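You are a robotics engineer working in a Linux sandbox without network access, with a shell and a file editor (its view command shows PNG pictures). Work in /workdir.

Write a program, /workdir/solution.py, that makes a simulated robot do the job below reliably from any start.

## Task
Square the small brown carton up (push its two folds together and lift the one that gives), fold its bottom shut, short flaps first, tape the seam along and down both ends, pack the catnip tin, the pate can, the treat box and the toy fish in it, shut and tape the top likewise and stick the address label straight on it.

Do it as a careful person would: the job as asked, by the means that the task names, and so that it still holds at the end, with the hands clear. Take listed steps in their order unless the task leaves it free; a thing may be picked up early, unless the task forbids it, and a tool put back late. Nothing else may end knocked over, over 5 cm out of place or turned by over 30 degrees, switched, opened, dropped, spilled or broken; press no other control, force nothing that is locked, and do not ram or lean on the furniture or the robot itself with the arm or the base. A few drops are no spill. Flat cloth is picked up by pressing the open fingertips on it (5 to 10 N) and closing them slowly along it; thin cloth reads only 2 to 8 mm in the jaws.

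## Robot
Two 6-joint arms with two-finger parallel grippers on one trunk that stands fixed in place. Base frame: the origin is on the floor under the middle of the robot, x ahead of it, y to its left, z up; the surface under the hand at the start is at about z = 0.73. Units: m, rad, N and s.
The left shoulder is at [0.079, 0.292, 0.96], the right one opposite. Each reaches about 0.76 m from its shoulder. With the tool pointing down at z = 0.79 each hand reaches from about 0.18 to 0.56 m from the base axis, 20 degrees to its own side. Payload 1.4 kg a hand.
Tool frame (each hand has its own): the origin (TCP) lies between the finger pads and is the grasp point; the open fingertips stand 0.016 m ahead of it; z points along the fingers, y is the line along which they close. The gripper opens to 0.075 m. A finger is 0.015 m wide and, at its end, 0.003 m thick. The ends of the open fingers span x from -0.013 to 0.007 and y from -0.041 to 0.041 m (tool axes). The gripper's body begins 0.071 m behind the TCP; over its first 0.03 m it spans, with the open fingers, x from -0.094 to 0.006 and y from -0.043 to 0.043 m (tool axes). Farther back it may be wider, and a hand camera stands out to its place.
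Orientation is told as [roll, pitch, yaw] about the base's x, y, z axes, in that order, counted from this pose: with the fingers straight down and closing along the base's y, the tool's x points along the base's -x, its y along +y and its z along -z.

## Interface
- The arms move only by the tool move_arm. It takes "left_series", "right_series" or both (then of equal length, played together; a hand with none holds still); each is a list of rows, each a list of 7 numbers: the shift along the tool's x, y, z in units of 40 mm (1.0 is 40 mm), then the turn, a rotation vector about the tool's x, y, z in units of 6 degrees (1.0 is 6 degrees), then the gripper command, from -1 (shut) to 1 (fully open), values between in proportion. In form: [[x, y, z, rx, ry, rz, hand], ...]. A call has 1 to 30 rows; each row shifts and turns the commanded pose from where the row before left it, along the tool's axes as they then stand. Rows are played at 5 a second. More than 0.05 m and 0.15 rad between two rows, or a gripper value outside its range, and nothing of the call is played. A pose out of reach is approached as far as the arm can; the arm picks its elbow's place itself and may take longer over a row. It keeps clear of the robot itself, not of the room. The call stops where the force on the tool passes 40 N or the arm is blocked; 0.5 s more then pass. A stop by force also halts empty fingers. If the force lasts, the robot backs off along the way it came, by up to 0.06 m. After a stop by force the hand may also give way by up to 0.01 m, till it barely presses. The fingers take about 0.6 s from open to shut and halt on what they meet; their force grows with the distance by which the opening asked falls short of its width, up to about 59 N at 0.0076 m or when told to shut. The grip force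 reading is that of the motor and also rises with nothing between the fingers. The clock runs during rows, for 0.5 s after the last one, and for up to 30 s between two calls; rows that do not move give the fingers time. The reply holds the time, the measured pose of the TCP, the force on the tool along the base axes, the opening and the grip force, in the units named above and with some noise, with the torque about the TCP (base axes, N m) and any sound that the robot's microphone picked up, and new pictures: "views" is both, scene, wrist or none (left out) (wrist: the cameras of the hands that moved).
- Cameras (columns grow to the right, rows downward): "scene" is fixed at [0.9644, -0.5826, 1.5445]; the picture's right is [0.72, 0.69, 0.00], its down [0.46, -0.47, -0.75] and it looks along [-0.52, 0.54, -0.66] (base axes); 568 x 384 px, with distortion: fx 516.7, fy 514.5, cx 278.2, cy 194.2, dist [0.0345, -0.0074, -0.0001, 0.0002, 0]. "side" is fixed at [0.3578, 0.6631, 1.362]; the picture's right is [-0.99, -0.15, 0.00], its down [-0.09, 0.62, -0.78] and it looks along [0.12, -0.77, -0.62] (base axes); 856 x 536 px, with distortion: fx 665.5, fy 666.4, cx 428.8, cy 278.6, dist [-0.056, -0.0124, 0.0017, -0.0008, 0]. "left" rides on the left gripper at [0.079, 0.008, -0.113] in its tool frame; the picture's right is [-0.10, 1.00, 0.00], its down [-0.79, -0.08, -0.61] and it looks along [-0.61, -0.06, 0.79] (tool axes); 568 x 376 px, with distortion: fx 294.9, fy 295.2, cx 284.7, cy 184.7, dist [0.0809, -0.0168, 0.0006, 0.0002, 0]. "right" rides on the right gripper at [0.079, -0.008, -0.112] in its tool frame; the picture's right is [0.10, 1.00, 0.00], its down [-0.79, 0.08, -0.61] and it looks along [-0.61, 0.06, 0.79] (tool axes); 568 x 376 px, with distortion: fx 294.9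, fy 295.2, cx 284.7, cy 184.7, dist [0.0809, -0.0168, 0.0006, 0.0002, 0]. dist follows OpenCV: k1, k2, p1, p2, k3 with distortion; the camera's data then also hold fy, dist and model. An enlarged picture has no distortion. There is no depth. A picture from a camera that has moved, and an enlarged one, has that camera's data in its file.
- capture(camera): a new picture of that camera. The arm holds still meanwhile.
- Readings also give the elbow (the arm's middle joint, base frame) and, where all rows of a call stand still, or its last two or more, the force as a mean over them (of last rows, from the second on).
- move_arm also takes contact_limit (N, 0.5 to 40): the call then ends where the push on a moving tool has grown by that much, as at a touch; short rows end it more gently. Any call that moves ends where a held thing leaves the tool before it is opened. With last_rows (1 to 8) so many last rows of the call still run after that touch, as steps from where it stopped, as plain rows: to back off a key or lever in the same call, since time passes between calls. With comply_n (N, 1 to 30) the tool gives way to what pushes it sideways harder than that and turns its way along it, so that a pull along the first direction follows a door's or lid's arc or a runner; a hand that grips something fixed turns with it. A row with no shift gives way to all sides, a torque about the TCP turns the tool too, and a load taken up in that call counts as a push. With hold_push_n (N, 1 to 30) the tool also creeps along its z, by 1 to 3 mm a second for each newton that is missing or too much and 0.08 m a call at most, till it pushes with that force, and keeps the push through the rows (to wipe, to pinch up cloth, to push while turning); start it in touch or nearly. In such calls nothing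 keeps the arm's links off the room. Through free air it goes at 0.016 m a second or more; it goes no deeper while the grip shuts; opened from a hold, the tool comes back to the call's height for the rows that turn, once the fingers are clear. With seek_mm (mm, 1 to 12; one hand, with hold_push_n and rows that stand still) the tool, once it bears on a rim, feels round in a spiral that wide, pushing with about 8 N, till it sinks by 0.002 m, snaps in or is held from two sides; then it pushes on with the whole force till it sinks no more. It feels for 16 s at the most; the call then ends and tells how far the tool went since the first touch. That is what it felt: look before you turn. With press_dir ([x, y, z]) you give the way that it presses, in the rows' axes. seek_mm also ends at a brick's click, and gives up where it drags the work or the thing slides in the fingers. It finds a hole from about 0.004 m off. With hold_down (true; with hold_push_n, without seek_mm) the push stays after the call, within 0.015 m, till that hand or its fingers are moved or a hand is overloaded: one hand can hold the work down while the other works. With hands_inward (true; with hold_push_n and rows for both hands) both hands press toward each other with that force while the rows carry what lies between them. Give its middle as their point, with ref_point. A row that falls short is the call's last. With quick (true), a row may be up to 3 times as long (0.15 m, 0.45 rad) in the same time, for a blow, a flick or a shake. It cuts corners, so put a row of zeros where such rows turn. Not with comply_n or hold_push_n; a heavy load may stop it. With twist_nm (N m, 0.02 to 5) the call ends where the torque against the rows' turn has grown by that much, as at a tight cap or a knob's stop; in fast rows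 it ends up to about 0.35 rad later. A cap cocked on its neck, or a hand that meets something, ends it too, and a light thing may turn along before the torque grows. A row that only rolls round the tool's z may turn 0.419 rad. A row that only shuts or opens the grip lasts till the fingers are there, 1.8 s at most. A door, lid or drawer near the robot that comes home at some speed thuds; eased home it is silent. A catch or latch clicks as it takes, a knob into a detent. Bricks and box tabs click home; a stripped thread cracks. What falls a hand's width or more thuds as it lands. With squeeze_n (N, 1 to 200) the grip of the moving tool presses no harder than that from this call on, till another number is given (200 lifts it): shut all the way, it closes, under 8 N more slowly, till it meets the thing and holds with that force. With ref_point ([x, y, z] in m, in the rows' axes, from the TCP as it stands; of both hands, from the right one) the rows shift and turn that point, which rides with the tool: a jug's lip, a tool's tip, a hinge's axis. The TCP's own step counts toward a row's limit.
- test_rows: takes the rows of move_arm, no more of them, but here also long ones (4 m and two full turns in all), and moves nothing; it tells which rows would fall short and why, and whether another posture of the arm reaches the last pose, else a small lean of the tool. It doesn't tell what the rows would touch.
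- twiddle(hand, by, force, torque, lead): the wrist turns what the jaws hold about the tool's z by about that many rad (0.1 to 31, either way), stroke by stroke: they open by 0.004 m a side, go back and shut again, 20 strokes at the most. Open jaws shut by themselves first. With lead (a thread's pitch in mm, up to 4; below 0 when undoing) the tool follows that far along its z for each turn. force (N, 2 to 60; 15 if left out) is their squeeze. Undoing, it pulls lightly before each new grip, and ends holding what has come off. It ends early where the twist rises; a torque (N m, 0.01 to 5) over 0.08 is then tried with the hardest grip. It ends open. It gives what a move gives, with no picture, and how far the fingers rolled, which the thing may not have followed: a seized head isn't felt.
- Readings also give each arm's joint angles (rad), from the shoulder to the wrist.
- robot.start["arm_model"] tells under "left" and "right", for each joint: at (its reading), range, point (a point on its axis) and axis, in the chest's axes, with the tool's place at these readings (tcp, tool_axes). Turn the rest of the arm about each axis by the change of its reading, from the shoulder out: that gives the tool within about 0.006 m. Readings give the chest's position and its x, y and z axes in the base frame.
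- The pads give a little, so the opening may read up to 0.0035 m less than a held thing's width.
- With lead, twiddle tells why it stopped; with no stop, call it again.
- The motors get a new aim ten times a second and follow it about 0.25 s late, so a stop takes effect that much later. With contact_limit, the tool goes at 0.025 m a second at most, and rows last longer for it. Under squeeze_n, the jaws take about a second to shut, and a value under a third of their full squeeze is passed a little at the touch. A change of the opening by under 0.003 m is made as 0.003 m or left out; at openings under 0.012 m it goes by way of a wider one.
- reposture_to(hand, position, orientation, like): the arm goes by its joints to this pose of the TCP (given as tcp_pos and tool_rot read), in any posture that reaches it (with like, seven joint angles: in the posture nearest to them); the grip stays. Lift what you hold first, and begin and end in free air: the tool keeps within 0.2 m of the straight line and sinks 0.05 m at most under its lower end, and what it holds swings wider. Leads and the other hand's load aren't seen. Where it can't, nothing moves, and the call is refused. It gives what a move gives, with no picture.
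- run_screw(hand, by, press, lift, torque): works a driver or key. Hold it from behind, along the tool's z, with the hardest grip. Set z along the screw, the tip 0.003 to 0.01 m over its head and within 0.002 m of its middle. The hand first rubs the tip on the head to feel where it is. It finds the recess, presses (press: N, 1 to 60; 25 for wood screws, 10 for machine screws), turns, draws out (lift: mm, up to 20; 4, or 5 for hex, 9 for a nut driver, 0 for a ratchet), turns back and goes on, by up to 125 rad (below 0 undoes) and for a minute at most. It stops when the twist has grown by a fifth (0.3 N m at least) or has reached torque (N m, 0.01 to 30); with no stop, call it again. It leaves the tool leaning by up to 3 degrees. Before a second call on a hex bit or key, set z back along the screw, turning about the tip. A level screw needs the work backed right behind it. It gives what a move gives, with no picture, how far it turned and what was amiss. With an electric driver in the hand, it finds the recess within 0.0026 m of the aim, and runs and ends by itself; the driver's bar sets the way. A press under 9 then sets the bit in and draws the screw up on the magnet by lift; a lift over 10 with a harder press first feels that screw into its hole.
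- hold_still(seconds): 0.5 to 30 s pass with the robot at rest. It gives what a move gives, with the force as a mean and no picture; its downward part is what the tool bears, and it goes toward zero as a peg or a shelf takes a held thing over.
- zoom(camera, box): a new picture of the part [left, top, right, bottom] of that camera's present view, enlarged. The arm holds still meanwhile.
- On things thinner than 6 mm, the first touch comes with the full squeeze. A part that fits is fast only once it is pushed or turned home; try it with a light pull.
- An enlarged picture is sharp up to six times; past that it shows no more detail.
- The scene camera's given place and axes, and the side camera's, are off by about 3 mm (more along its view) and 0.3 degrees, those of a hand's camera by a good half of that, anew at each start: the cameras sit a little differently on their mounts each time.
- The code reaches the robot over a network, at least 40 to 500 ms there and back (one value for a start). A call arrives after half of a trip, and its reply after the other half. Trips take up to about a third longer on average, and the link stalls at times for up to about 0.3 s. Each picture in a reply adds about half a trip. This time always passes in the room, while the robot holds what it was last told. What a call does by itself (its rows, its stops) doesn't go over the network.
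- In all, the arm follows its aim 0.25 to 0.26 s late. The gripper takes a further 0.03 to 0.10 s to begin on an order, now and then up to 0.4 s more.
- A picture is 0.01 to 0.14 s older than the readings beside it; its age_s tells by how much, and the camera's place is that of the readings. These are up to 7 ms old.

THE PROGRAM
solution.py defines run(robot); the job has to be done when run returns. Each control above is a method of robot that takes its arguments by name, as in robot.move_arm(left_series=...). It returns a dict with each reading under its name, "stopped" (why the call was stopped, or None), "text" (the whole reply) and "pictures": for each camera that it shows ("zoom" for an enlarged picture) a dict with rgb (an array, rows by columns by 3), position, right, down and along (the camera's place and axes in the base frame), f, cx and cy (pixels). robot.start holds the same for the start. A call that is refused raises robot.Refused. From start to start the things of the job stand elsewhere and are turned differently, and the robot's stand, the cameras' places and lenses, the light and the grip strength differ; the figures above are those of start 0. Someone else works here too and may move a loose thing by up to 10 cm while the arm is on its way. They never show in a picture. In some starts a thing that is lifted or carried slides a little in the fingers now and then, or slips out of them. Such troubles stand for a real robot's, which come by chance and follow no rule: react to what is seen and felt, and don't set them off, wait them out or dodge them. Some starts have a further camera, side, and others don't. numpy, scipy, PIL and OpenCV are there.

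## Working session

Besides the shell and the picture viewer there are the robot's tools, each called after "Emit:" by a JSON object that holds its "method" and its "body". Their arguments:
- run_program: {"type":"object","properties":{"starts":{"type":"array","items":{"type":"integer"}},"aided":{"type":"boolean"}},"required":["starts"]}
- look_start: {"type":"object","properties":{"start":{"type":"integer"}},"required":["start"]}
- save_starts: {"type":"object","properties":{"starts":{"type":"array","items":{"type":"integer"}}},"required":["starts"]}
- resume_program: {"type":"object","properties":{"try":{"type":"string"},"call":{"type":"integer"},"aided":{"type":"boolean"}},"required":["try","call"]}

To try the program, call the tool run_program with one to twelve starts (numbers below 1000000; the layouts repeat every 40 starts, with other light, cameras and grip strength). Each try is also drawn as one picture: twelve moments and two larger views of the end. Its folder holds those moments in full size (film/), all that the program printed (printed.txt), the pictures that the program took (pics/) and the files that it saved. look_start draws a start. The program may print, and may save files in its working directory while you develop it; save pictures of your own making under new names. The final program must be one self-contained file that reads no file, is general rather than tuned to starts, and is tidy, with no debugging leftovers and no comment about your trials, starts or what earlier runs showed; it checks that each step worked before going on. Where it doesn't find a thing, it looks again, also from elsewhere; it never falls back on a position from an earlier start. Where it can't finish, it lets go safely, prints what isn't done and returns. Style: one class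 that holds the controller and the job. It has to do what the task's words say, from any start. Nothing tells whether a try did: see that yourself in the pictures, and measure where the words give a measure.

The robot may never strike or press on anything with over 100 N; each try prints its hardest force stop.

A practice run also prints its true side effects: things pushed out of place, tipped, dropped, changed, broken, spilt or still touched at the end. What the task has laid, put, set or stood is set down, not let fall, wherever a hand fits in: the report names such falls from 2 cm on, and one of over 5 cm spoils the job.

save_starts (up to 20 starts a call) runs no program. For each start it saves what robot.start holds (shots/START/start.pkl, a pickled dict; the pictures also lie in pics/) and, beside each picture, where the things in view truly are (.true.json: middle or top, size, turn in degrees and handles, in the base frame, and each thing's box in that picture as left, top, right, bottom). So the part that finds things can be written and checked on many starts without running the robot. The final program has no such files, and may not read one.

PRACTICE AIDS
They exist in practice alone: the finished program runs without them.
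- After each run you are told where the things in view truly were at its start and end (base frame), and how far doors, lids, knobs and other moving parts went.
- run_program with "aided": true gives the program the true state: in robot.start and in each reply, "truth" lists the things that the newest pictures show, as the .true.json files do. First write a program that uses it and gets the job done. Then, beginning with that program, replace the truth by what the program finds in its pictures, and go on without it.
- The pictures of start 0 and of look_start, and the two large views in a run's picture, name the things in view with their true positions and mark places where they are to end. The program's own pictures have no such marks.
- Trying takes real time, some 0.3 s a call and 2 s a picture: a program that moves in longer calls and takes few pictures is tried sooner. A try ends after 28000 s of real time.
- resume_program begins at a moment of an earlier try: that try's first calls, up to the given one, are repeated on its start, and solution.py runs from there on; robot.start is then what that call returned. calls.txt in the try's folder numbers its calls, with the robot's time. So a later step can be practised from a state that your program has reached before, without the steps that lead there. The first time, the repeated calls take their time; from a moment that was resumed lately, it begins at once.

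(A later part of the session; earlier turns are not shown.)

```bash
cd /workdir; cat src/00_head.py src/15_bodies.py src/20_pictures.py; grep -n "^def " src/10_geometry.py
```

```text
"""Erect, tape, pack, close and label a small carton with two soft arms.

All places are in a frame fixed to the grid of the cutting mat; it is square to the base frame and
within a few millimetres of it. The grid also calibrates the arms and the cameras.
"""
import contextlib
import itertools
import re

import cv2
import numpy as np
from scipy.optimize import least_squares, nnls
from scipy.spatial.distance import cdist
from scipy.spatial.transform import Rotation

LEFT, RIGHT = HANDS = ("left", "right")
SIGN = {LEFT: 1.0, RIGHT: -1.0}
OTHER = {LEFT: RIGHT, RIGHT: LEFT}
X, Y, Z = np.eye(3)
DOWN = np.diag([-1.0, 1.0, -1.0])

# Arm. The joints are azimuth, shoulder, elbow, wrist pitch, wrist yaw and roll.
UPPER_ARM, FOREARM, FOREARM_BEND, WRIST = 0.264, 0.25224, 0.24017, 0.074
WRIST_TO_TCP = np.array([0.0439, 0.0, 0.1663])
JOINT_LOW = np.array([-2.5, -1.53, 0.38, -1.53, -1.53, -2.05])
JOINT_HIGH = np.array([2.5, 2.05, 3.05, 1.53, 1.53, 2.05])
JOINT_REACH = np.array([0.5, 0.5, 0.4, 0.27, 0.2, 0.12])
MIRROR = {LEFT: np.ones(6), RIGHT: np.array([-1.0, 1, 1, 1, -1, -1])}
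PARKED = np.array([0.32, -0.21, 1.32, 1.33, -0.89, -1.84])  # out of the way, with the camera on the work
EASY_MARGIN, EASY_GAP = 0.2, 0.02
STIFFNESS = np.array([80.0, 80.0, 80.0, 10.0, 10.0, 10.0])
FRICTION = np.array([0.0058, 0.005, 0.0025, 0.0095, 0.012, 0.011])  # rad of lag with no load
FRICTION_PER_NM = np.array([0.002, 0.0019, 0.0023, 0.006, 0.005, 0.005])
SAG = np.array([0.0, -0.0006, 0.0, -0.003, -0.0045, 0.0])
BACKLASH = np.array([0.0031, 0.0015, 0.0012, 0.0013, 0.0008, 0.0012])
FLEX = np.array([0.0007, 0.0007, 0.0006, 0.008, 0.01, 0.01])
TWIST_LIMIT = 0.15  # the readings follow the arm's base error only up to this change of a joint
TIP, FULL_OPENING = 0.016, 0.075
LINK_RADIUS, LINK_BERTH = 0.042, 0.03
FINGER_BALLS = 0.001 * np.array([
    (-1, 1, 12, 4), (-3, 1, 1, 7), (-2, 4, -18, 8), (-13, 4, -20, 8), (-5, 9, -42, 11), (-26, 8, -47, 11),
    (-7, 19, -66, 14), (-45, 19, -67, 13), (-82, 18, -69, 11)])
BODY_BALLS = 0.001 * np.array([
    (-3, 43, -79, 13), (-3, -43, -79, 13), (-85, 43, -79, 13), (-85, -43, -79, 13), (-8, 0, -83, 15),
    (-80, 0, -92, 19), (-44, 35, -81, 13), (-44, -35, -81, 13),
    (-44, 0, -105, 33), (-44, 0, -138, 32), (-44, 0, -170, 33), (25, 5, -118, 9), (58, 7, -123, 9), (92, 9, -130, 18)])
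HAND_BALLS, LINK_BALLS = 2 * len(FINGER_BALLS) + len(BODY_BALLS), 13
SURVEY = np.array([  # postures of the left arm for looking over the bench; the right arm mirrors them
    (-0.5, 0.7, 1.0, 1.4, 0.3, -0.4), (-0.3, 0.9, 0.6, 1.3, -0.5, -0.4), (-0.1, 0.0, 2.3, 0.3, -0.5, 0.5),
    (-0.2, -0.1, 2.4, 0.2, -0.2, 0.3), (-0.1, 0.5, 1.8, 0.1, -0.7, -0.8), (-0.1, 0.7, 1.4, 1.3, -1.1, -1.6),
    (0.3, 0.7, 1.5, 1.3, -1.0, -1.3), (0.2, 0.7, 1.3, 1.4, -0.4, -1.4), (-0.5, 0.9, 0.9, 1.4, 0.5, 1.5),
    (-0.4, 0.8, 0.9, 1.3, 0.2, 1.8), (-0.7, 0.2, 2.2, 0.6, 0.8, 1.6), (-0.7, 0.0, 2.5, 0.0, 0.5, 1.8)])
LOOKING_RANGE = (-1.0, -0.5, 0.6, 0.2, -1.2, -1.85), (1.0, 1.0, 2.6, 1.35, 1.2, 1.85)

# Bench.
MAT, GRID = 0.732, 0.05
WORK_CENTRE = np.array([0.45, 0.0, 0.85])

# Carton.
CARTON = "carton"
LENGTH, WIDTH, BOARD, FLAP, SLOT = 0.21, 0.15, 0.0035, 0.076, 0.002
LONG_HINGE, SHORT_HINGE = 0.0507, 0.047
FLAT, SQUARE = 0.035, np.pi / 2
LONG, SHORT = 0, 1
UPRIGHT, UPTURNED, ON_LONG_WALL, ON_SHORT_WALL = STANCES = range(4)
SPRING_BACK, SETTING = 0.59, 6  # a crease keeps this part of the angle at which it is held for so many seconds
FLAP_SQUEEZE = 25
FOLD_OPENING = {LEFT: 0.0, RIGHT: 0.0093}
FOLD_FORCE = (0.21, 0.35, 0.52, 0.79, 1.05, 1.31, 1.57, 1.83), (18, 15, 12, 9, 7, 6, 5, 4)  # by the walls' angle
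# Where the arms like to have the carton for each step: a spot, and headings of its length.
SQUARING_PLACE = (0.44, 0.03), (-1.57, -1.37, -1.77, -2.0)
CREASING_PLACE = (0.4, 0.0), (1.57, 1.37, 1.77)
TAPING_PLACE = (0.4, 0.05), (0.4, 0.55, 0.28)
PACKING_PLACE = (0.41, -0.02), (-0.9, -0.75, -1.05, -0.55)

# Goods, each in a frame at the middle of its foot with x along its length.
TIN, CAN, BOX, FISH = "catnip tin", "pate can", "treat box", "toy fish"
SIZE = {TIN: (0.048, 0.048, 0.036), CAN: (0.053, 0.053, 0.03), BOX: (0.075, 0.045, 0.032), FISH: (0.074, 0.034, 0.022)}
# Their places along and across the carton leave the short flaps room to be creased. Then come the way that each
# slides up to its neighbour, and the tool's tilt.
STOWAGE = {FISH: (0.058, -0.031, 0, 0.3), BOX: (-0.016, -0.031, 0.013, 0.15),
           TIN: (-0.025, 0.032, 0.003, 0.15), CAN: (0.028, 0.032, -0.011, 0.15)}
PACKING_LEAN, SPREADING = 0.22, (-0.25, -0.55, -0.85, -1.1)
ROUND = TIN, CAN
SOFT_SQUEEZE, HOVER = 10, 0.06

# Tape gun, in a frame at the middle of its handle with x toward the roller and z along the roll's axis.
GUN = "tape gun"
ROLL, ROLLER, ROLLER_RADIUS = np.array([0.13, 0.027, 0]), np.array([0.238, -0.033, 0]), 0.012
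GUN_BALANCE, GUN_HEIGHT = np.array([0.108, 0.015, 0]), 0.029
GUN_BALLS = 0.001 * np.array([(-45, 0, 0, 17), (-15, 0, 0, 17), (110, 7, 0, 34), (150, 7, 0, 34), (110, 47, 0, 34),
                              (150, 47, 0, 34), (195, -5, 0, 28), (232, -25, 14, 20), (232, -25, -14, 20)])

# The seam's frame lies on the middle of the closed end. The roller's way is counted from there.
SEAM = np.array([[1, 0, 0, 0], [0, 1, 0, 0], [0, 0, 1, LONG_HINGE + BOARD / 2], [0, 0, 0, 1]])
SEAM_END = LENGTH / 2 + BOARD
HANDOVER, CORNER, TAPE_RUN = -0.05, SEAM_END + ROLLER_RADIUS * SQUARE / 2, 0.18
ROLLER_FORCE = 5

LABEL, FEEDER, CARD = "address label", "label feeder", "instruction card"
WEIGHT = {TIN: 0.3, CAN: 0.8, BOX: 0.4, FISH: 0.1, GUN: 4.0, LABEL: 0.0}
LABEL_ASIDE, LABEL_HOLDS = 0.033, ((0.043, 0), (0.015, 0), (-0.012, 0))
HELD_BALLS = {GUN: GUN_BALLS, LABEL: np.array([(x, y, -0.01 - x / 3, 0.02) for x in (0, 0.04) for y in (-0.02, 0.02)])}
GRIPPED = {GUN: 0.022, LABEL: 0.0, **{name: size[1] for name, size in SIZE.items()}}
PARTS = {  # boxes that cover a thing: middle and half size
    **{name: [((0, 0, size[2] / 2), np.divide(size, 2))] for name, size in SIZE.items()},
    GUN: [((0.005, 0, 0), (0.065, 0.011, 0.015)), (ROLL, (0.053, 0.053, 0.029)), ((0.218, -0.015, 0), (0.033, 0.03, 0.029))],
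    LABEL: [((0, 0, 0), (0.057, 0.038, 0.001))],
    FEEDER: [((0, 0, 0.037), (0.059, 0.06, 0.037))],
    CARD: [((0.015 + 0.03 * step, 0, 0.03 + 0.06 * step), (0.015, 0.21, 0.03)) for step in range(5)]}
ON_FEEDER = np.array([[1, 0, 0, -0.025], [0, 1, 0, 0], [0, 0, 1, 0.075], [0, 0, 0, 1]])

# Pictures. Colours are ranges of hue, saturation and value, once the mat has been given its usual tint.
DIRECTIONS, RECOGNISED, MAT_TINT = 12, 0.5, np.array([0.66, 1.0, 0.86])
COLOURS = {"board": ((15, 75), (0.12, 0.9), (0, 400)), "tape": ((20, 48), (0.58, 1), (0, 400)),
           "red": ((-15, 14), (0.45, 1), (0, 400)), "orange": ((10, 34), (0.58, 1), (0, 400)),
           "cyan": ((175, 200), (0.45, 1), (0, 400)), "purple": ((240, 310), (0.25, 1), (0, 400)),
           "green": ((80, 140), (0.35, 1), (0, 400)), "steel": ((0, 360), (0, 0.22), (60, 400)),
           "white": ((0, 360), (0, 0.2), (130, 400)), "slate": ((170, 270), (0, 0.45), (0, 140))}


# ---------------------------------------------------------------- bodies
# Arms and what they hold are balls (x, y, z, radius); other things are boxes (pose, half size).

def hand_balls(hand, opening):
    """Balls that cover a gripper and its camera, in the tool's frame, fingertips first."""
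    finger = FINGER_BALLS + vec(0, opening / 2, 0, 0)
    return np.vstack([np.stack([finger, finger * vec(1, -1, 1, 1)], 1).reshape(-1, 4),
                      BODY_BALLS * vec(1, SIGN[hand], 1, 1)])


def placed(T, balls):
    return np.column_stack([apply(T, balls[:, :3]), balls[:, 3]])


def arm_balls(hand, q, carried):
    """Balls that cover an arm in posture q, with those that its tool carries first."""
    T, points, axes = chain(hand, q)
    steps = np.arange(6)[:, None] / 5
    links = np.vstack([points[4] + np.outer((0.045, 0.072), axes[4]), points[3] + steps * (points[2] - points[3]),
                       points[2] + steps[1:] * (points[1] - points[2])])
    return np.vstack([placed(T, carried), np.column_stack([links, [0.034] * 2 + [LINK_RADIUS] * 11])])


def ball_gaps(balls, boxes):
    """The gaps from each of the stacked boxes to each ball."""
    frames, halves = boxes
    beyond = abs((balls[None, :, :3] - frames[:, None, :3, 3]) @ frames[:, :3, :3]) - halves[:, None]
    return np.linalg.norm(np.maximum(beyond, 0), axis=2) + np.minimum(beyond.max(2), 0) - balls[:, 3]


def stacked(boxes):
    return [np.array(part) for part in zip(*boxes)]


def box_corners(boxes):
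    signs = np.array(list(itertools.product((-1, 1), repeat=3)))
    return np.array([apply(T, signs * half) for T, half in boxes])


def outline(length, width, height):
    """Points round a level rectangle, as balls of no size."""
    x, y = (np.linspace(-size / 2, size / 2, 2 + int(size / 0.025)) for size in (length, width))
    return np.array([(a, b, height, 0) for a in x for b in y if abs(a) == length / 2 or abs(b) == width / 2])


def gap_between(a, b):
    """The gap between two arms, less the berth that the robot itself keeps round their links."""
    radii = [balls[:, 3] + LINK_BERTH * (balls[:, 3] == LINK_RADIUS) for balls in (a, b)]
    return np.min(cdist(a[:, :3], b[:, :3]) - radii[0][:, None] - radii[1])


def carton_panels(K, shear, flaps):
    """The four walls, then the flaps of the end that is worked on, then the other flaps; long and short in turn.

    K has x along the long walls and z toward the end that is worked on. A panel's y points out of the carton.
    """
    c, s = np.cos(shear), np.sin(shear)
    long = level(-WIDTH / 2 * c, -WIDTH / 2 * s - BOARD / 2, 0, np.pi), LENGTH / 2, LONG_HINGE
    short = level(LENGTH / 2 + BOARD / 2 * s, -BOARD / 2 * c, 0, np.pi + shear), WIDTH / 2, SHORT_HINGE
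    sides = [(K @ half_turn @ T, half, hinge) for half_turn in (np.eye(4), np.diag([-1.0, -1, 1, 1]))
             for T, half, hinge in (long, short)]
    panels = [(T, vec(half, BOARD / 2, hinge)) for T, half, hinge in sides]
    for end, angles in zip((1, -1), flaps):
        panels += [(T @ pose(end * hinge * Z, rot(end * angle * X)) @ pose(end * FLAP / 2 * Z),
                    vec(half - SLOT, BOARD / 2, FLAP / 2)) for (T, half, hinge), angle in zip(sides, angles)]
    return panels


# ---------------------------------------------------------------- pictures

def stated_pose(picture):
    axes = np.stack([picture["right"], picture["down"], picture["along"]], 1)
    return pose(picture["position"], Rotation.from_matrix(axes).as_matrix())


def rays(picture, pixels):
    """Rays through pixels, in the camera's axes."""
    lens = np.array([[picture["f"], 0, picture["cx"]], [0, picture.get("fy", picture["f"]), picture["cy"]],
                     [0, 0, 1]])
    xy = cv2.undistortPoints(np.asarray(pixels, float).reshape(-1, 1, 2), lens,
                             np.asarray(picture.get("dist", np.zeros(5)), float)).reshape(-1, 2)
    return np.c_[xy, np.ones(len(xy))]


def project(picture, points):
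    """Pixels of points; those behind or far beside the camera fall outside the picture."""
    p = apply(inverse(picture["pose"]), points)
    depth = np.maximum(p[..., 2], 1e-4)
    x, y = p[..., 0] / depth, p[..., 1] / depth
    k1, k2, p1, p2 = picture.get("dist", np.zeros(5))[:4]
    x, y = np.clip(x, -4, 4), np.clip(y, -4, 4)
    r2 = np.minimum(x * x + y * y, 2.0)
    gain = 1 + k1 * r2 + k2 * r2 * r2
    u = x * gain + 2 * p1 * x * y + p2 * (r2 + 2 * x * x)
    v = y * gain + 2 * p2 * x * y + p1 * (r2 + 2 * y * y)
    return np.stack([picture["f"] * u + picture["cx"], picture.get("fy", picture["f"]) * v + picture["cy"]], -1)


def mat_mask(rgb):
    hue, sat, val = cv2.split(cv2.cvtColor(cv2.GaussianBlur(rgb, (0, 0), 1.2), cv2.COLOR_RGB2HSV))
    return ((hue > 52) & (hue < 90) & (sat > 30) & (sat < 190) & (val > 25)).astype(np.uint8)


def grid_ridges(picture):
    """Rays to points on the mat's lines, and the normal of the plane through each bit of line."""
    mask = cv2.morphologyEx(mat_mask(picture["rgb"]), cv2.MORPH_CLOSE, np.ones((3, 3)))
    mask = cv2.erode(mask, np.ones((9, 9)), borderValue=0) > 0
    if mask.sum() < 500:
        return None
    grey = cv2.GaussianBlur(np.log(picture["rgb"].astype(np.float32).sum(2) + 20), (0, 0), 1.3)
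    gx, gy = (cv2.Sobel(grey, cv2.CV_32F, *order) / 8 for order in ((1, 0), (0, 1)))
    xx, yy, xy = (cv2.Sobel(grey, cv2.CV_32F, *order) / 4 for order in ((2, 0), (0, 2), (1, 1)))
    a, b, c = (cv2.GaussianBlur(term * mask, (0, 0), 3.5)
               for term in (xx * xx + xy * xy, xy * (xx + yy), yy * yy + xy * xy))
    angle = np.arctan2(2 * b, a - c) / 2
    nx, ny = np.cos(angle), np.sin(angle)
    curve = xx * nx * nx + 2 * xy * nx * ny + yy * ny * ny
    step = -(gx * nx + gy * ny) / np.minimum(curve, -1e-6)
    noise = np.median(np.abs(xx + yy - curve)[mask])
    on = mask & (curve < -max(4 * noise, 0.002)) & (abs(step) < 0.55) & (np.hypot(2 * b, a - c) > (a + c) / 2)
    if on.sum() < 150:
        return None
    pixels = np.argwhere(on)[:, ::-1] + np.c_[nx[on], ny[on]] * step[on][:, None]
    to_points = rays(picture, pixels)
    normals = np.cross(to_points, rays(picture, pixels + np.c_[-ny[on], nx[on]]))
    return to_points, normals / np.linalg.norm(normals, axis=1)[:, None]


def pose_on_grid(picture, guess, pivot):
    """Camera pose that puts the mat's lines on multiples of GRID, and its information matrix.

    The guess may be turned some degrees about `pivot`; the nearest grid cell is taken.
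    """
    ridges = grid_ridges(picture)
    if ridges is None:
        return None
    to_points, normals = ridges
    R, each = guess[:3, :3], np.arange(len(normals))
    for scale in (0.15, 0.1, 0.07, 0.05, 0.04, 0.03, 0.03):
        n = normals @ R.T
        runs = np.argmin(abs(n[:, :2]), 1)
        error, slope = n[each, runs], np.cross(n, np.eye(3)[runs])
        weight = (abs(n[each, 1 - runs]) > 0.3) / (1 + (error / scale) ** 2) ** 2
        R = rot(np.linalg.solve(slope.T @ (slope * weight[:, None]) + np.eye(3) / 2, -slope.T @ (weight * error))) @ R
    steep = -(to_points @ R.T)[:, 2] / np.linalg.norm(to_points, axis=1)
    keep = (abs(error) < 0.12) & (steep > 0.35)
    to_points, axis, steep, each = to_points[keep], 1 - runs[keep], steep[keep], np.arange(keep.sum())
    if min((axis == 0).sum(), (axis == 1).sum()) < 50:
        return None
    eye = pivot + R @ guess[:3, :3].T @ (guess[:3, 3] - pivot)
    d = to_points @ R.T
    heights = eye[2] - MAT + np.arange(-0.03, 0.03, 0.001)
    waves = np.exp(2j * np.pi / GRID * (eye[axis] - heights[:, None] * d[each, axis] / d[:, 2])) * steep ** 2
    phases = np.array([waves[:, axis == a].sum(1) for a in (0, 1)])
    best = np.argmax(abs(phases).sum(0))
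    eye = np.r_[eye[:2] - np.angle(phases[:, best]) * GRID / (2 * np.pi), MAT + heights[best]]
    for scale in (6, 4, 3, 2, 1.5, 1, 0.7, 0.7, 0.7):
        d, height = to_points @ R.T, eye[2] - MAT
        aside = np.round((eye[axis] - height * d[each, axis] / d[:, 2]) / GRID) * GRID - eye[axis]
        n = (np.eye(3)[axis] * height + np.outer(aside, Z)) / np.hypot(height, aside)[:, None]
        gain = picture["f"] / np.linalg.norm((n @ R)[:, :2], axis=1)
        error = (n * d).sum(1) * gain
        slope = np.c_[np.cross(d, n), -n * d[:, 2:] / height] * gain[:, None]
        weight = 1 / (1 + (error / scale) ** 2) ** 2
        information = slope.T @ (slope * weight[:, None]) + np.eye(6)
        step = np.linalg.solve(information, -slope.T @ (weight * error))
        R, eye = rot(step[:3]) @ R, eye + step[3:]
    return (pose(eye, R), information) if np.mean(abs(error) < 1) > 0.75 else None
7:def require(condition, complaint):
14:def vec(*values):
18:def unit(v):
22:def heading(angle):
26:def wrap(angle, period=2 * np.pi):
30:def rot(v):
34:def rotvec(R):
38:def pose(p=(0, 0, 0), R=np.eye(3)):
44:def level(x, y, z, yaw):
48:def yaw_of(T):
52:def inverse(T):
56:def apply(T, points):
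60:def shifted(T, by):
64:def blend(A, B, t):
69:def apart(A, B):
75:def tool(tip, along, closing):
82:def pad_on(hand, point, across, tilt, lean, opening):
91:def grasp_on(name, yaw, tilt=0.0, lean=0.0):
97:def grasp_yaws(name):
101:def hovering(T, height=HOVER):
105:def stowed(name):
113:def fold_pose(K, first, hand, shear, skew):
127:def gun_grasp(flipped, tilt=0.0):
132:def gun_at(run, tilt=None):
144:def label_grasp(skew, pitch, flip):
150:def press_pose(along, across, bearing, tilt):
155:def dabs(place, spots, tilt, bearing, roll):
163:def chain(hand, q):
185:def joints_for(hand, T):
202:def joint_margins(q):
210:def joint_margin(q):
214:def jacobian(hand, q, point=(0, 0, 0)):
220:def own_weight(hand, q):
230:def base_error(hand, q, twist):
239:def link_errors(hand, q, errors):
243:def true_pose(hand, q, errors):
248:def true_joints(hand, T, errors):
257:def fit_arm(hand, sights, mount, grid_shift):
287:def read_pose(reply, hand):
```

```bash
cd /workdir; cat src/25_matching.py src/60_looking.py src/65_seeing.py
```

```text
# ---------------------------------------------------------------- finding things in pictures
# A thing's looks are flat convex faces: corners, colour, and how much each side counts as an edge.

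def oval(x, y, z, half_length, half_width, count=12):
    return np.array([vec(x, y, z) + (half_length, half_width, 0) * heading(a) for a in np.arange(count) * 2 * np.pi / count])


def oblong(x, y, z, half_length, half_width):
    return vec(x, y, z) + np.array([(1, 1, 0), (-1, 1, 0), (-1, -1, 0), (1, -1, 0)]) * (half_length, half_width, 0)


def prism(top, height, colour, top_colour):
    foot = top - height * Z
    sides = [(np.array([top[i], foot[i], foot[i - 1], top[i - 1]]), colour, (0.5 * (len(top) == 4), 0.7, 0, 0))
             for i in range(len(top))]
    return [(top, top_colour, 1)] + sides


def looks_of(name):
    if name == FISH:
        tail = np.array([(-0.016, 0, 0.014), (-0.036, 0.014, 0.014), (-0.036, -0.014, 0.014)])
        return [(oval(0.0095, 0, 0.011, 0.028, 0.018), "cyan", 1), (tail, "cyan", 1)]
    if name in SIZE:
        length, width, height = SIZE[name]
        top = (oblong if name == BOX else oval)(0, 0, height, length / 2, width / 2)
        return prism(top, height, *{TIN: ("green", "steel"), CAN: ("purple", "steel"), BOX: ("orange", "orange")}[name])
    if name == GUN:
        return [*prism(oblong(0.005, 0, 0.013, 0.063, 0.01), 0.026, "red", "red"),
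                *prism(oval(*ROLL[:2], 0.025, 0.053, 0.053, 20), 0.048, "tape", "tape"),
                (oval(*ROLL[:2], 0.0265, 0.036, 0.036, 20), "red", 1)]
    if name == LABEL:
        return [(oblong(0, 0, 0, 0.057, 0.038), "white", 1)]
    if name == FEEDER:
        return prism(oblong(0, 0, 0.073, 0.057, 0.059), 0.073, "slate", "slate") + posed(ON_FEEDER, looks_of(LABEL))
    return [(np.array([(0, 0.21, 0), (0, -0.21, 0), (0.135, -0.21, 0.27), (0.135, 0.21, 0.27)]), "white", (1, 0.5, 0, 0.5))]


def carton_looks(K, shear, flaps):
    faces = []
    for (T, half), angle in zip(carton_panels(K, shear, flaps), [None] * 4 + list(flaps.flat)):
        corners = apply(T, oblong(0, 0, 0, half[0] + 0.001, half[2])[:, (0, 2, 1)])
        corners = np.roll(corners, 2 * (len(faces) >= 8), axis=0)
        faces.append((corners, "board", (0, 0.5, 0, 0.5) if angle is None else (1, 0.6, min(abs(angle), 1), 0.6)))
    return faces


def posed(T, faces):
    return [(apply(T, corners), *rest) for corners, *rest in faces]


def radius_of(faces):
    corners = np.vstack([face[0] for face in faces])
    return np.sqrt(2 * np.mean(corners[:, :2] ** 2))


def in_view(picture, points):
    height, width = picture["hidden"].shape
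    u, v = project(picture, points).astype(int).T
    return ~picture["hidden"][np.clip(v, 0, height - 1), np.clip(u, 0, width - 1)]


def hidden_by(picture, bodies):
    """Mask of the picture's rim and of the pixels behind these convex groups of balls."""
    mask, camera = np.ones(picture["rgb"].shape[:2], np.uint8), picture["pose"]
    mask[2:-2, 2:-2] = 0
    ring = oval(0, 0, 0, 1, 1, 8) @ camera[:3, :3].T
    for balls in bodies:
        points = (balls[:, None, :3] + (balls[:, None, 3:] + 0.003) * ring).reshape(-1, 3)
        points = points[(points - camera[:3, 3]) @ camera[:3, 2] > 0.01]
        if len(points):
            cv2.fillConvexPoly(mask, cv2.convexHull(project(picture, points).astype(np.int32)), 1)
    return mask > 0


def edge_distances(rgb):
    """For each direction, the distance from every pixel to the nearest edge that runs that way."""
    tone = cv2.GaussianBlur(np.log(rgb.astype(np.float32) + 25), (0, 0), 1.0)
    gx, gy = (cv2.Sobel(tone, cv2.CV_32F, *order) * 125 for order in ((1, 0), (0, 1)))
    edges = cv2.Canny(gx.astype(np.int16), gy.astype(np.int16), 22, 40, L2gradient=True) > 0
    sine, cosine = (cv2.GaussianBlur(term.sum(2), (0, 0), 1.0) for term in (2 * gx * gy, gx * gx - gy * gy))
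    runs = np.arctan2(sine, cosine) / 2 + SQUARE
    return [cv2.distanceTransform(np.uint8(~edges | (abs(wrap(runs - way, np.pi)) > 0.25)), cv2.DIST_L2, 3)
            for way in np.arange(DIRECTIONS) * np.pi / DIRECTIONS]


def evidence(picture):
    """Layers of a picture: edge distances in quarter pixels, then how well each colour fits. Unseen pixels hold 255."""
    if "layers" not in picture:
        hue, sat, val = cv2.split(cv2.cvtColor(cv2.GaussianBlur(picture["rgb"] * picture["tint"], (0, 0), 0.8), cv2.COLOR_RGB2HSV))
        colours = [(abs(wrap(hue - sum(hues) / 2, 360)) <= np.ptp(hues) / 2) & (sats[0] <= sat) & (sat <= sats[1])
                   & (vals[0] <= val) & (val <= vals[1]) for hues, sats, vals in COLOURS.values()]
        layers = np.uint8([np.minimum(4 * d, 250) for d in edge_distances(picture["rgb"])]
                          + [cv2.GaussianBlur(np.float32(250 * c), (0, 0), 1) for c in colours])
        layers[:, picture["hidden"]] = 255
        picture["layers"] = layers
    return picture["layers"]


def covered(eye, points, faces):
    """Which points have one of the faces between them and the eye."""
    hidden, sights = np.zeros(len(points), bool), points - eye
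    for corners, *_ in faces:
        sides = np.cross(corners - eye, np.roll(corners, -1, 0) - eye)
        normal = unit(sides.sum(0))
        depth = normal @ (corners[0] - eye)
        hidden |= (sights @ sides.T * depth > 0).all(1) & (sights @ normal * np.sign(depth) > abs(depth) + 0.001)
    return hidden


def probes(faces, spacing):
    """Pieces of the faces' sides: middle, run, weight as an edge, the middle of the face and its colour's layer."""
    sides = np.array([np.r_[a, b - a, weight, corners.mean(0), DIRECTIONS + list(COLOURS).index(colour)]
                      for corners, colour, weights in faces
                      for a, b, weight in zip(corners, np.roll(corners, -1, 0), np.resize(weights, len(corners)))])
    counts = np.ceil(np.linalg.norm(sides[:, 3:6], axis=1) / spacing).astype(int)
    sides[:, 3:6] /= counts[:, None]
    pieces = np.repeat(sides, counts, axis=0)
    steps = np.concatenate([np.arange(count) + 0.5 for count in counts])
    return pieces[:, :3] + steps[:, None] * pieces[:, 3:6], pieces[:, 3:6], pieces[:, 6], pieces[:, 7:10], pieces[:, 10].astype(int)


def tally(pictures, faces, motions, blur, screens=()):
    """For each motion of the faces: the length of their edges that the pictures bear out, and that is in view;
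    then likewise the area that has the right colour. Edges may be off by about `blur`."""
    points, runs, weights, middles, colours = probes(faces, max(0.008, 4 * blur))
    inner = middles + (points - middles) * np.resize((0.85, 0.4, 0.68), len(points))[:, None]
    counts, each = np.zeros((4, len(motions))), motions[:, :3].transpose(0, 2, 1)

    def read(picture, layer, pixels):
        layers = evidence(picture)
        u, v = (np.clip(pixels[..., i] + 0.5, 0, layers.shape[2 - i] - 1).astype(int) for i in (0, 1))
        return layers[layer, v, u]

    def pixels_of(picture, points):
        return project(picture, points @ each[:, :3] + each[:, 3:])

    for picture in pictures:
        eye = picture["pose"][:3, 3]
        on_edge, on_face = ~covered(eye, np.vstack([points, inner]), [*faces, *screens]).reshape(2, -1)
        on_edge &= weights > 0
        sights = (points - eye) / np.linalg.norm(points - eye, axis=1)[:, None]
        lengths = (weights * np.linalg.norm(np.cross(sights, runs), axis=1))[on_edge]
        areas = abs(np.cross(points - middles, runs) * sights).sum(1)[on_face] / 2
        pixels = pixels_of(picture, points[on_edge])
        ways = pixels_of(picture, (points + runs / 10)[on_edge]) - pixels
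        gaps = read(picture, np.round(np.arctan2(ways[..., 1], ways[..., 0]) * DIRECTIONS / np.pi).astype(int) % DIRECTIONS, pixels)
        fits = read(picture, colours[on_face], pixels_of(picture, inner[on_face]))
        slack = 4 * np.hypot(1.2, blur * picture["f"] / np.linalg.norm(points.mean(0) - eye))
        counts += [(gaps < 255) / (1 + (gaps / slack) ** 2) @ lengths, (gaps < 255) @ lengths,
                   (fits < 255) * fits / 250 @ areas, (fits < 255) @ areas]
    return counts


def align(pictures, faces, T, reach, turn, step, screens=()):
    """The best score, from 0 to 1, and pose of faces that may be slid and turned in the x-y plane of their frame T."""
    radius = radius_of(faces)
    shifts, turns = (np.linspace(-span, span, 1 + 2 * int(np.ceil(span / size))) for span, size in ((reach, step), (turn, step / radius)))
    offsets = np.array(list(itertools.product(shifts, shifts, turns)))
    poses = np.tile(np.eye(4), (len(offsets), 1, 1))
    poses[:, :2, 3], poses[:, :3, :3] = offsets[:, :2], Rotation.from_rotvec(offsets[:, 2:] * Z).as_matrix()
    found, length, fitting, area = tally(pictures, posed(T, faces), T @ poses @ inverse(T), 0.6 * step, screens)
    scores = 0.6 * found / (length + radius) + 0.4 * fitting / (area + radius ** 2 / 2)
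    return scores.max(), T @ poses[np.argmax(scores)]


def best_views(pictures, faces, count):
    """The pictures that show most of the faces, from nearest by."""
    points = probes(faces, 0.05)[0]

    def worth(picture):
        sight = points.mean(0) - picture["pose"][:3, 3]
        return in_view(picture, points).mean() ** 3 * (0.3 - unit(sight)[2]) / (0.3 + np.linalg.norm(sight))

    return sorted(pictures, key=worth)[-count:] if len(pictures) > count else pictures


def locate(pictures, faces, guesses, reach, turn, screens=()):
    """The best score and pose of a thing within this reach and turn of one of the guesses."""
    fits, radius = [(0, T) for T in guesses], radius_of(faces)
    for step, kept in zip(np.geomspace(min(reach / 3, max(0.01, radius / 6)), 0.0006, 4), (len(fits), 8, 3, 1)):
        fits = [align(best_views(pictures, posed(T, faces), 4), faces, T, reach, turn, step, screens)
                for _, T in sorted(fits, key=lambda fit: -fit[0])[:kept]]
        reach, turn = step, min(turn, step / radius)
    return fits[0]


def stance_pose(stance, shear, flaps):
    """The carton's pose over a point of the mat as it rests on either end, on a long wall or on a short one."""
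    R = (np.eye(3), rot(np.pi * X), rot(SQUARE * X), rot(SQUARE * X) @ rot(-shear * Z))[stance]
    return pose(-box_corners(carton_panels(pose(R=R), shear, flaps))[..., 2].min() * Z, R)


def fit_carton(pictures, guesses, reach, turn, stance, shear, flaps, screens):
    """The score, pose, shear and flap angles of the carton, which is expected to have about this shape."""
    def looks(shape):
        return carton_looks(stance_pose(stance, shape[0], flaps), shape[0], shape[1:].reshape(2, 4))

    def merit(index, angle):
        faces = looks(np.where(np.arange(9) == index, angle, shape))
        found, length, fitting, area = tally(pictures, posed(T, faces), np.eye(4)[None], 0.002, screens)[:, 0]
        return found - 0.45 * length + 15 * (fitting - area) - 0.1 * min(abs(angle - expected[index]), 0.3)

    expected = np.r_[shear, flaps.ravel()]
    shape = expected.copy()
    score, T = locate(pictures, looks(shape), guesses, reach, turn, screens)
    pictures = best_views(pictures, posed(T, looks(shape)), 4)
    free = [4, 2, 3, 1] * (stance == UPRIGHT) + [0] * bool(0.2 < shear and flaps.max() < 1.5)
    for wide in (True, False) if free else ():
        for index in free:
            angles = np.arange(-0.8, 1.9, 0.06) if wide and index else shape[index] + np.arange(-5, 6) * (0.05 if wide else 0.02)
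            shape[index] = max(angles, key=lambda angle: merit(index, angle))
        score, T = locate(pictures, looks(shape), [T], 0.008, 0.1, screens)
    return score, T @ stance_pose(stance, shape[0], flaps), shape[0], shape[1:].reshape(2, 4)

    # ------------------------------------------------------------ looking and calibrating

    def look(self, hand):
        """A picture of a hand's camera with its true pose and the part that the arms hide."""
        self.stay(hand, views="wrist")
        picture = dict(self.reply["pictures"][hand], pose=self.here(hand) @ self.mount[hand], tint=self.tint[hand])
        own, other = placed(self.here(hand), hand_balls(hand, self.jaws(hand))), self.balls(OTHER[hand])
        picture["hidden"] = hidden_by(picture, [own[:18:2], own[1:18:2], own[12:29], *np.split(other, (HAND_BALLS, -LINK_BALLS, -5))])
        picture["id"] = "%03d_%s" % (self.robot.n, hand)  #dev
        return picture

    def overview(self, hand):
        """A picture past the shut fingers, its pose refined on the grid."""
        self.opening[hand] = 0.0
        picture = self.look(hand)
        found = pose_on_grid(picture, picture["pose"], picture["pose"][:3, 3])
        picture["model"] = picture["pose"]  #dev
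        return dict(picture, pose=found[0]) if found and apart(found[0], picture["pose"])[0] < 0.02 else picture

    def views(self):
        """A picture from each free hand, parked."""
        free = [hand for hand in HANDS if hand not in self.carried]
        self.park(*free)
        return [self.overview(hand) for hand in free]

    def look_at(self, middle, radius, normal=Z, screens=(), earlier=()):
        """A picture of a level disc from where a free hand sees it best, and from elsewhere than the earlier ones."""
        points, boxes = np.vstack([middle, oval(*middle, radius, radius)]), self.boxes()
        free = [hand for hand in HANDS if hand not in self.carried]
        self.opening.update(dict.fromkeys(free, 0.0))
        arms = {hand: [self.balls(OTHER[hand])] for hand in free}

        def rate(least, hand, q):
            T = chain(hand, q * MIRROR[hand])[0]
            camera = T @ self.mount[hand]
            eye = camera[:3, 3]
            worth = (0.3 + unit(eye - middle) @ normal) / (0.6 + np.linalg.norm(eye - middle))
            worth *= min([1] + [np.linalg.norm(eye - picture["pose"][:3, 3]) / 0.12 for picture in earlier])
            if worth > least:
                seen = in_view(dict(self.lens[hand], pose=camera), points)
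                worth *= np.mean(seen & ~covered(eye, points, screens) if worth * seen.mean() ** 2 > least else seen) ** 2
            return worth if worth <= least or self.ease(hand, [T], boxes, arms[hand], 0.7) > 0.7 else -np.inf

        _, (hand, q) = self.best(rate, free, np.random.default_rng(len(earlier)).uniform(*LOOKING_RANGE, (3000, 6)), enough=np.inf)
        self.travel(hand, chain(hand, q * MIRROR[hand])[0])
        return self.overview(hand)

    def calibrate(self):
        """Look over the bench from many postures and fit each arm's errors to the mat's grid."""
        self.opening = {h: 0.0 for h in HANDS}
        sights, pictures = {h: [] for h in HANDS}, {h: [] for h in HANDS}
        for left, right in zip([*SURVEY, PARKED], [*SURVEY[::-1], PARKED]):
            self.turn_joints(left=left, right=right * MIRROR[RIGHT])
            for hand in HANDS:
                self.lens[hand] = picture = self.look(hand)
                pictures[hand].append((self.joints(hand), picture))
                found = pose_on_grid(picture, picture["pose"], self.here(hand)[:3, 3])
                if found:
                    sights[hand].append((self.joints(hand), *found))
        require(min(map(len, sights.values())) >= 4, "the mat's grid is not seen well enough to calibrate the arms")
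        self.fit_arms(sights)
        for hand in HANDS:
            mat = np.median(np.vstack([p["rgb"][mat_mask(p["rgb"]) > 0] for _, p in pictures[hand]]), axis=0)
            self.tint[hand] = np.float32(MAT_TINT * mat[1] / mat)
        return [dict(picture, pose=true_pose(h, q, self.errors[h]) @ self.mount[h], tint=self.tint[h])
                for h in HANDS for q, picture in pictures[h]]

    def fit_arms(self, sights):
        slips = [(camera @ inverse(self.mount[h]) - chain(h, q)[0])[:2, 3] for h in HANDS for q, camera, _ in sights[h]]
        self.grid_shift = np.r_[np.angle(np.exp(2j * np.pi / GRID * np.array(slips)).sum(0)) * GRID / (2 * np.pi), 0]
        for hand in HANDS:
            self.errors[hand], self.mount[hand] = fit_arm(hand, sights[hand], self.mount[hand], self.grid_shift)
            self.note("calibration", hand, len(sights[hand]), (self.errors[hand] * 1000).round(), self.grid_shift, np.array([np.linalg.norm(wrap((true_pose(hand, q, self.errors[hand]) - c @ inverse(self.mount[hand]))[:3, 3], GRID)) * 1000 for q, c, _ in sights[hand]]).round(1))  #dev

    # ------------------------------------------------------------ seeing where things are

    def screens(self, *but):
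        """The faces of the tall things, which may hide others."""
        faces = [face for name in (CARD, FEEDER) if name in self.things and name not in but
                 for face in posed(self.things[name], looks_of(name))]
        if CARTON in self.things and CARTON not in but:
            faces += carton_looks(self.things[CARTON], self.shear, self.flaps)
        return faces

    def tiles(self, near, radius, height, yaws):
        """Guesses 0.1 m apart that cover the table within this radius."""
        steps = np.arange(-8, 9) * 0.1
        spots = [np.add(near[:2], step) for step in itertools.product(steps, steps) if np.hypot(*step) <= radius]
        return [level(x, y, height, yaw) for x, y in spots for yaw in yaws
                if self.front - 0.05 < x < self.front + 0.6 and -0.8 < y < self.side + 0.05]

    def search(self, name, pictures, near, radius):
        """Whether these pictures show a thing within this radius; if so, it is remembered."""
        yaws = SQUARE * np.arange({TIN: 1, CAN: 1, BOX: 2, CARD: 1}.get(name, 4))
        guesses = self.tiles(near, radius, MAT + GUN_HEIGHT * (name == GUN), yaws)
        return self.recognise(name, pictures, guesses, 0.05, SQUARE / 2)

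    def recognise(self, name, pictures, guesses, reach, turn):
        score, T = locate(pictures, looks_of(name), guesses, reach, turn * (name not in ROUND), self.screens(name))
        self.note("see", name, round(score, 2), T[:2, 3], round(np.degrees(yaw_of(T))))  #dev
        if score > RECOGNISED:
            self.remember(name, T)
            if name == FEEDER:
                self.remember(LABEL, T @ ON_FEEDER)
        return score > RECOGNISED

    def survey(self):
        """Calibrate, and find the mat's edges and everything on it."""
        pictures = self.calibrate()
        xs, ys = np.arange(0.05, 0.8, 0.004), np.arange(-0.6, 0.8, 0.004)
        plane = np.stack(np.broadcast_arrays(xs[:, None], ys, MAT), -1)
        mat = sum(cv2.remap(mat_mask(p["rgb"]) & ~p["hidden"], np.float32(project(p, plane)), None, cv2.INTER_NEAREST)
                  for p in pictures) >= 2
        self.front, self.side = xs[mat.sum(1) > 60].min(), ys[mat.sum(0) > 25].max()
        self.solids["table"] = [(pose((self.front + 0.415, self.side - 0.725, MAT - 0.02)), vec(0.44, 0.735, 0.02))]
        self.note("mat", self.front, self.side); self.record("survey", None, pictures)  #dev
        middle = vec(self.front + 0.25, self.side - 0.35, MAT)
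        for name in (CARD, FEEDER, GUN, *SIZE):
            if not self.search(name, pictures, middle, 0.55):
                self.find(name, middle)
        self.gun_home = self.things[GUN]
        self.find_carton(pictures, middle, [(ON_LONG_WALL, self.shear)])

    def see(self, name, hand):
        """Look at a thing from where the hand is, and go looking for it if it is not there."""
        pictures = [self.look(hand)]
        self.record("see", name, pictures)  #dev
        if not self.recognise(name, pictures, [self.things[name]], 0.012, 0.25):
            self.find(name, self.things[name][:3, 3])

    def find(self, name, near):
        """Look for a thing round the place where it should be, and then all over the table."""
        pictures = []
        for spot in [near, near] + [vec(self.front + 0.2, self.side - aside, MAT) for aside in (0.65, 0.9, 0.4, 0.15)]:
            pictures.append(self.look_at(spot, 0.12, screens=self.screens(name), earlier=pictures))
            self.record("find", name, pictures)  #dev
            if self.search(name, pictures, spot, 0.15 if len(pictures) == 1 else 0.3):
                return
        raise Trouble(f"the {name} is nowhere to be seen")

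    def see_carton(self):
        """Bring the carton's pose and shape up to date."""
        if not self.carton_seen:
            pictures, K = self.views(), self.things[CARTON]
            self.record("carton", None, pictures)  #dev
            bases = {(stance, half): K @ level(0, 0, 0, half * np.pi) @ inverse(stance_pose(stance, self.shear, self.flaps))
                     for stance in STANCES for half in (0, 1)}
            stance, half = max(bases, key=lambda key: bases[key][2, 2] - 0.01 * key[1])
            guess = level(*K[:2, 3], MAT, yaw_of(bases[stance, half]))
            fit = fit_carton(pictures, [guess], 0.1, 0.5, stance, self.shear, np.roll(self.flaps, 2 * half, axis=1), self.screens(CARTON))
            if not self.accept_carton(*fit):
                shapes = [(stance, SQUARE) for stance in STANCES] + [(ON_LONG_WALL, shear) for shear in (FLAT, 0.3, 0.6, 0.9, 1.2)]
                self.find_carton(pictures, K[:3, 3], shapes)
        self.carton_seen = True
        return True

    def find_carton(self, pictures, near, shapes):
        guesses = self.tiles(near, 0.3, MAT, SQUARE * np.arange(4))
        for _ in range(3):
            fits = [fit_carton(pictures, guesses, 0.05, SQUARE / 2, *shape, self.flaps, self.screens(CARTON)) for shape in shapes]
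            if self.accept_carton(*max(fits, key=lambda fit: fit[0])):
                return
            pictures = [*pictures, self.look_at(near, 0.2, earlier=pictures)]
        raise Trouble("the carton is not recognised")

    def accept_carton(self, score, K, shear, flaps):
        self.note("see carton", round(score, 2), K[:3, 3], "yaw %.0f up %.0f shear %.0f" % (np.degrees(yaw_of(K)), K[2, 2], np.degrees(shear)), np.degrees(flaps[0]).round())  #dev
        if score > RECOGNISED:
            self.shear, self.flaps = shear, flaps
            self.remember(CARTON, K)
        return score > RECOGNISED

    def see_gun_in_hand(self):
        """The gun may have turned and slid between the pads."""
        pads = pose(self.carried[LEFT][1][:3, 3], rot(SQUARE * X))
        pictures, guess = [self.look(LEFT)], self.here(LEFT) @ inverse(self.carried[LEFT][1]) @ pads
        self.record("grip", guess, pictures)  #dev
        score, T = locate(pictures, posed(inverse(pads), looks_of(GUN)), [guess], 0.006, 0.3)
        require(score > RECOGNISED, "the gun does not sit well in the hand")
        self.carried[LEFT] = GUN, pads @ inverse(T) @ self.here(LEFT)
```

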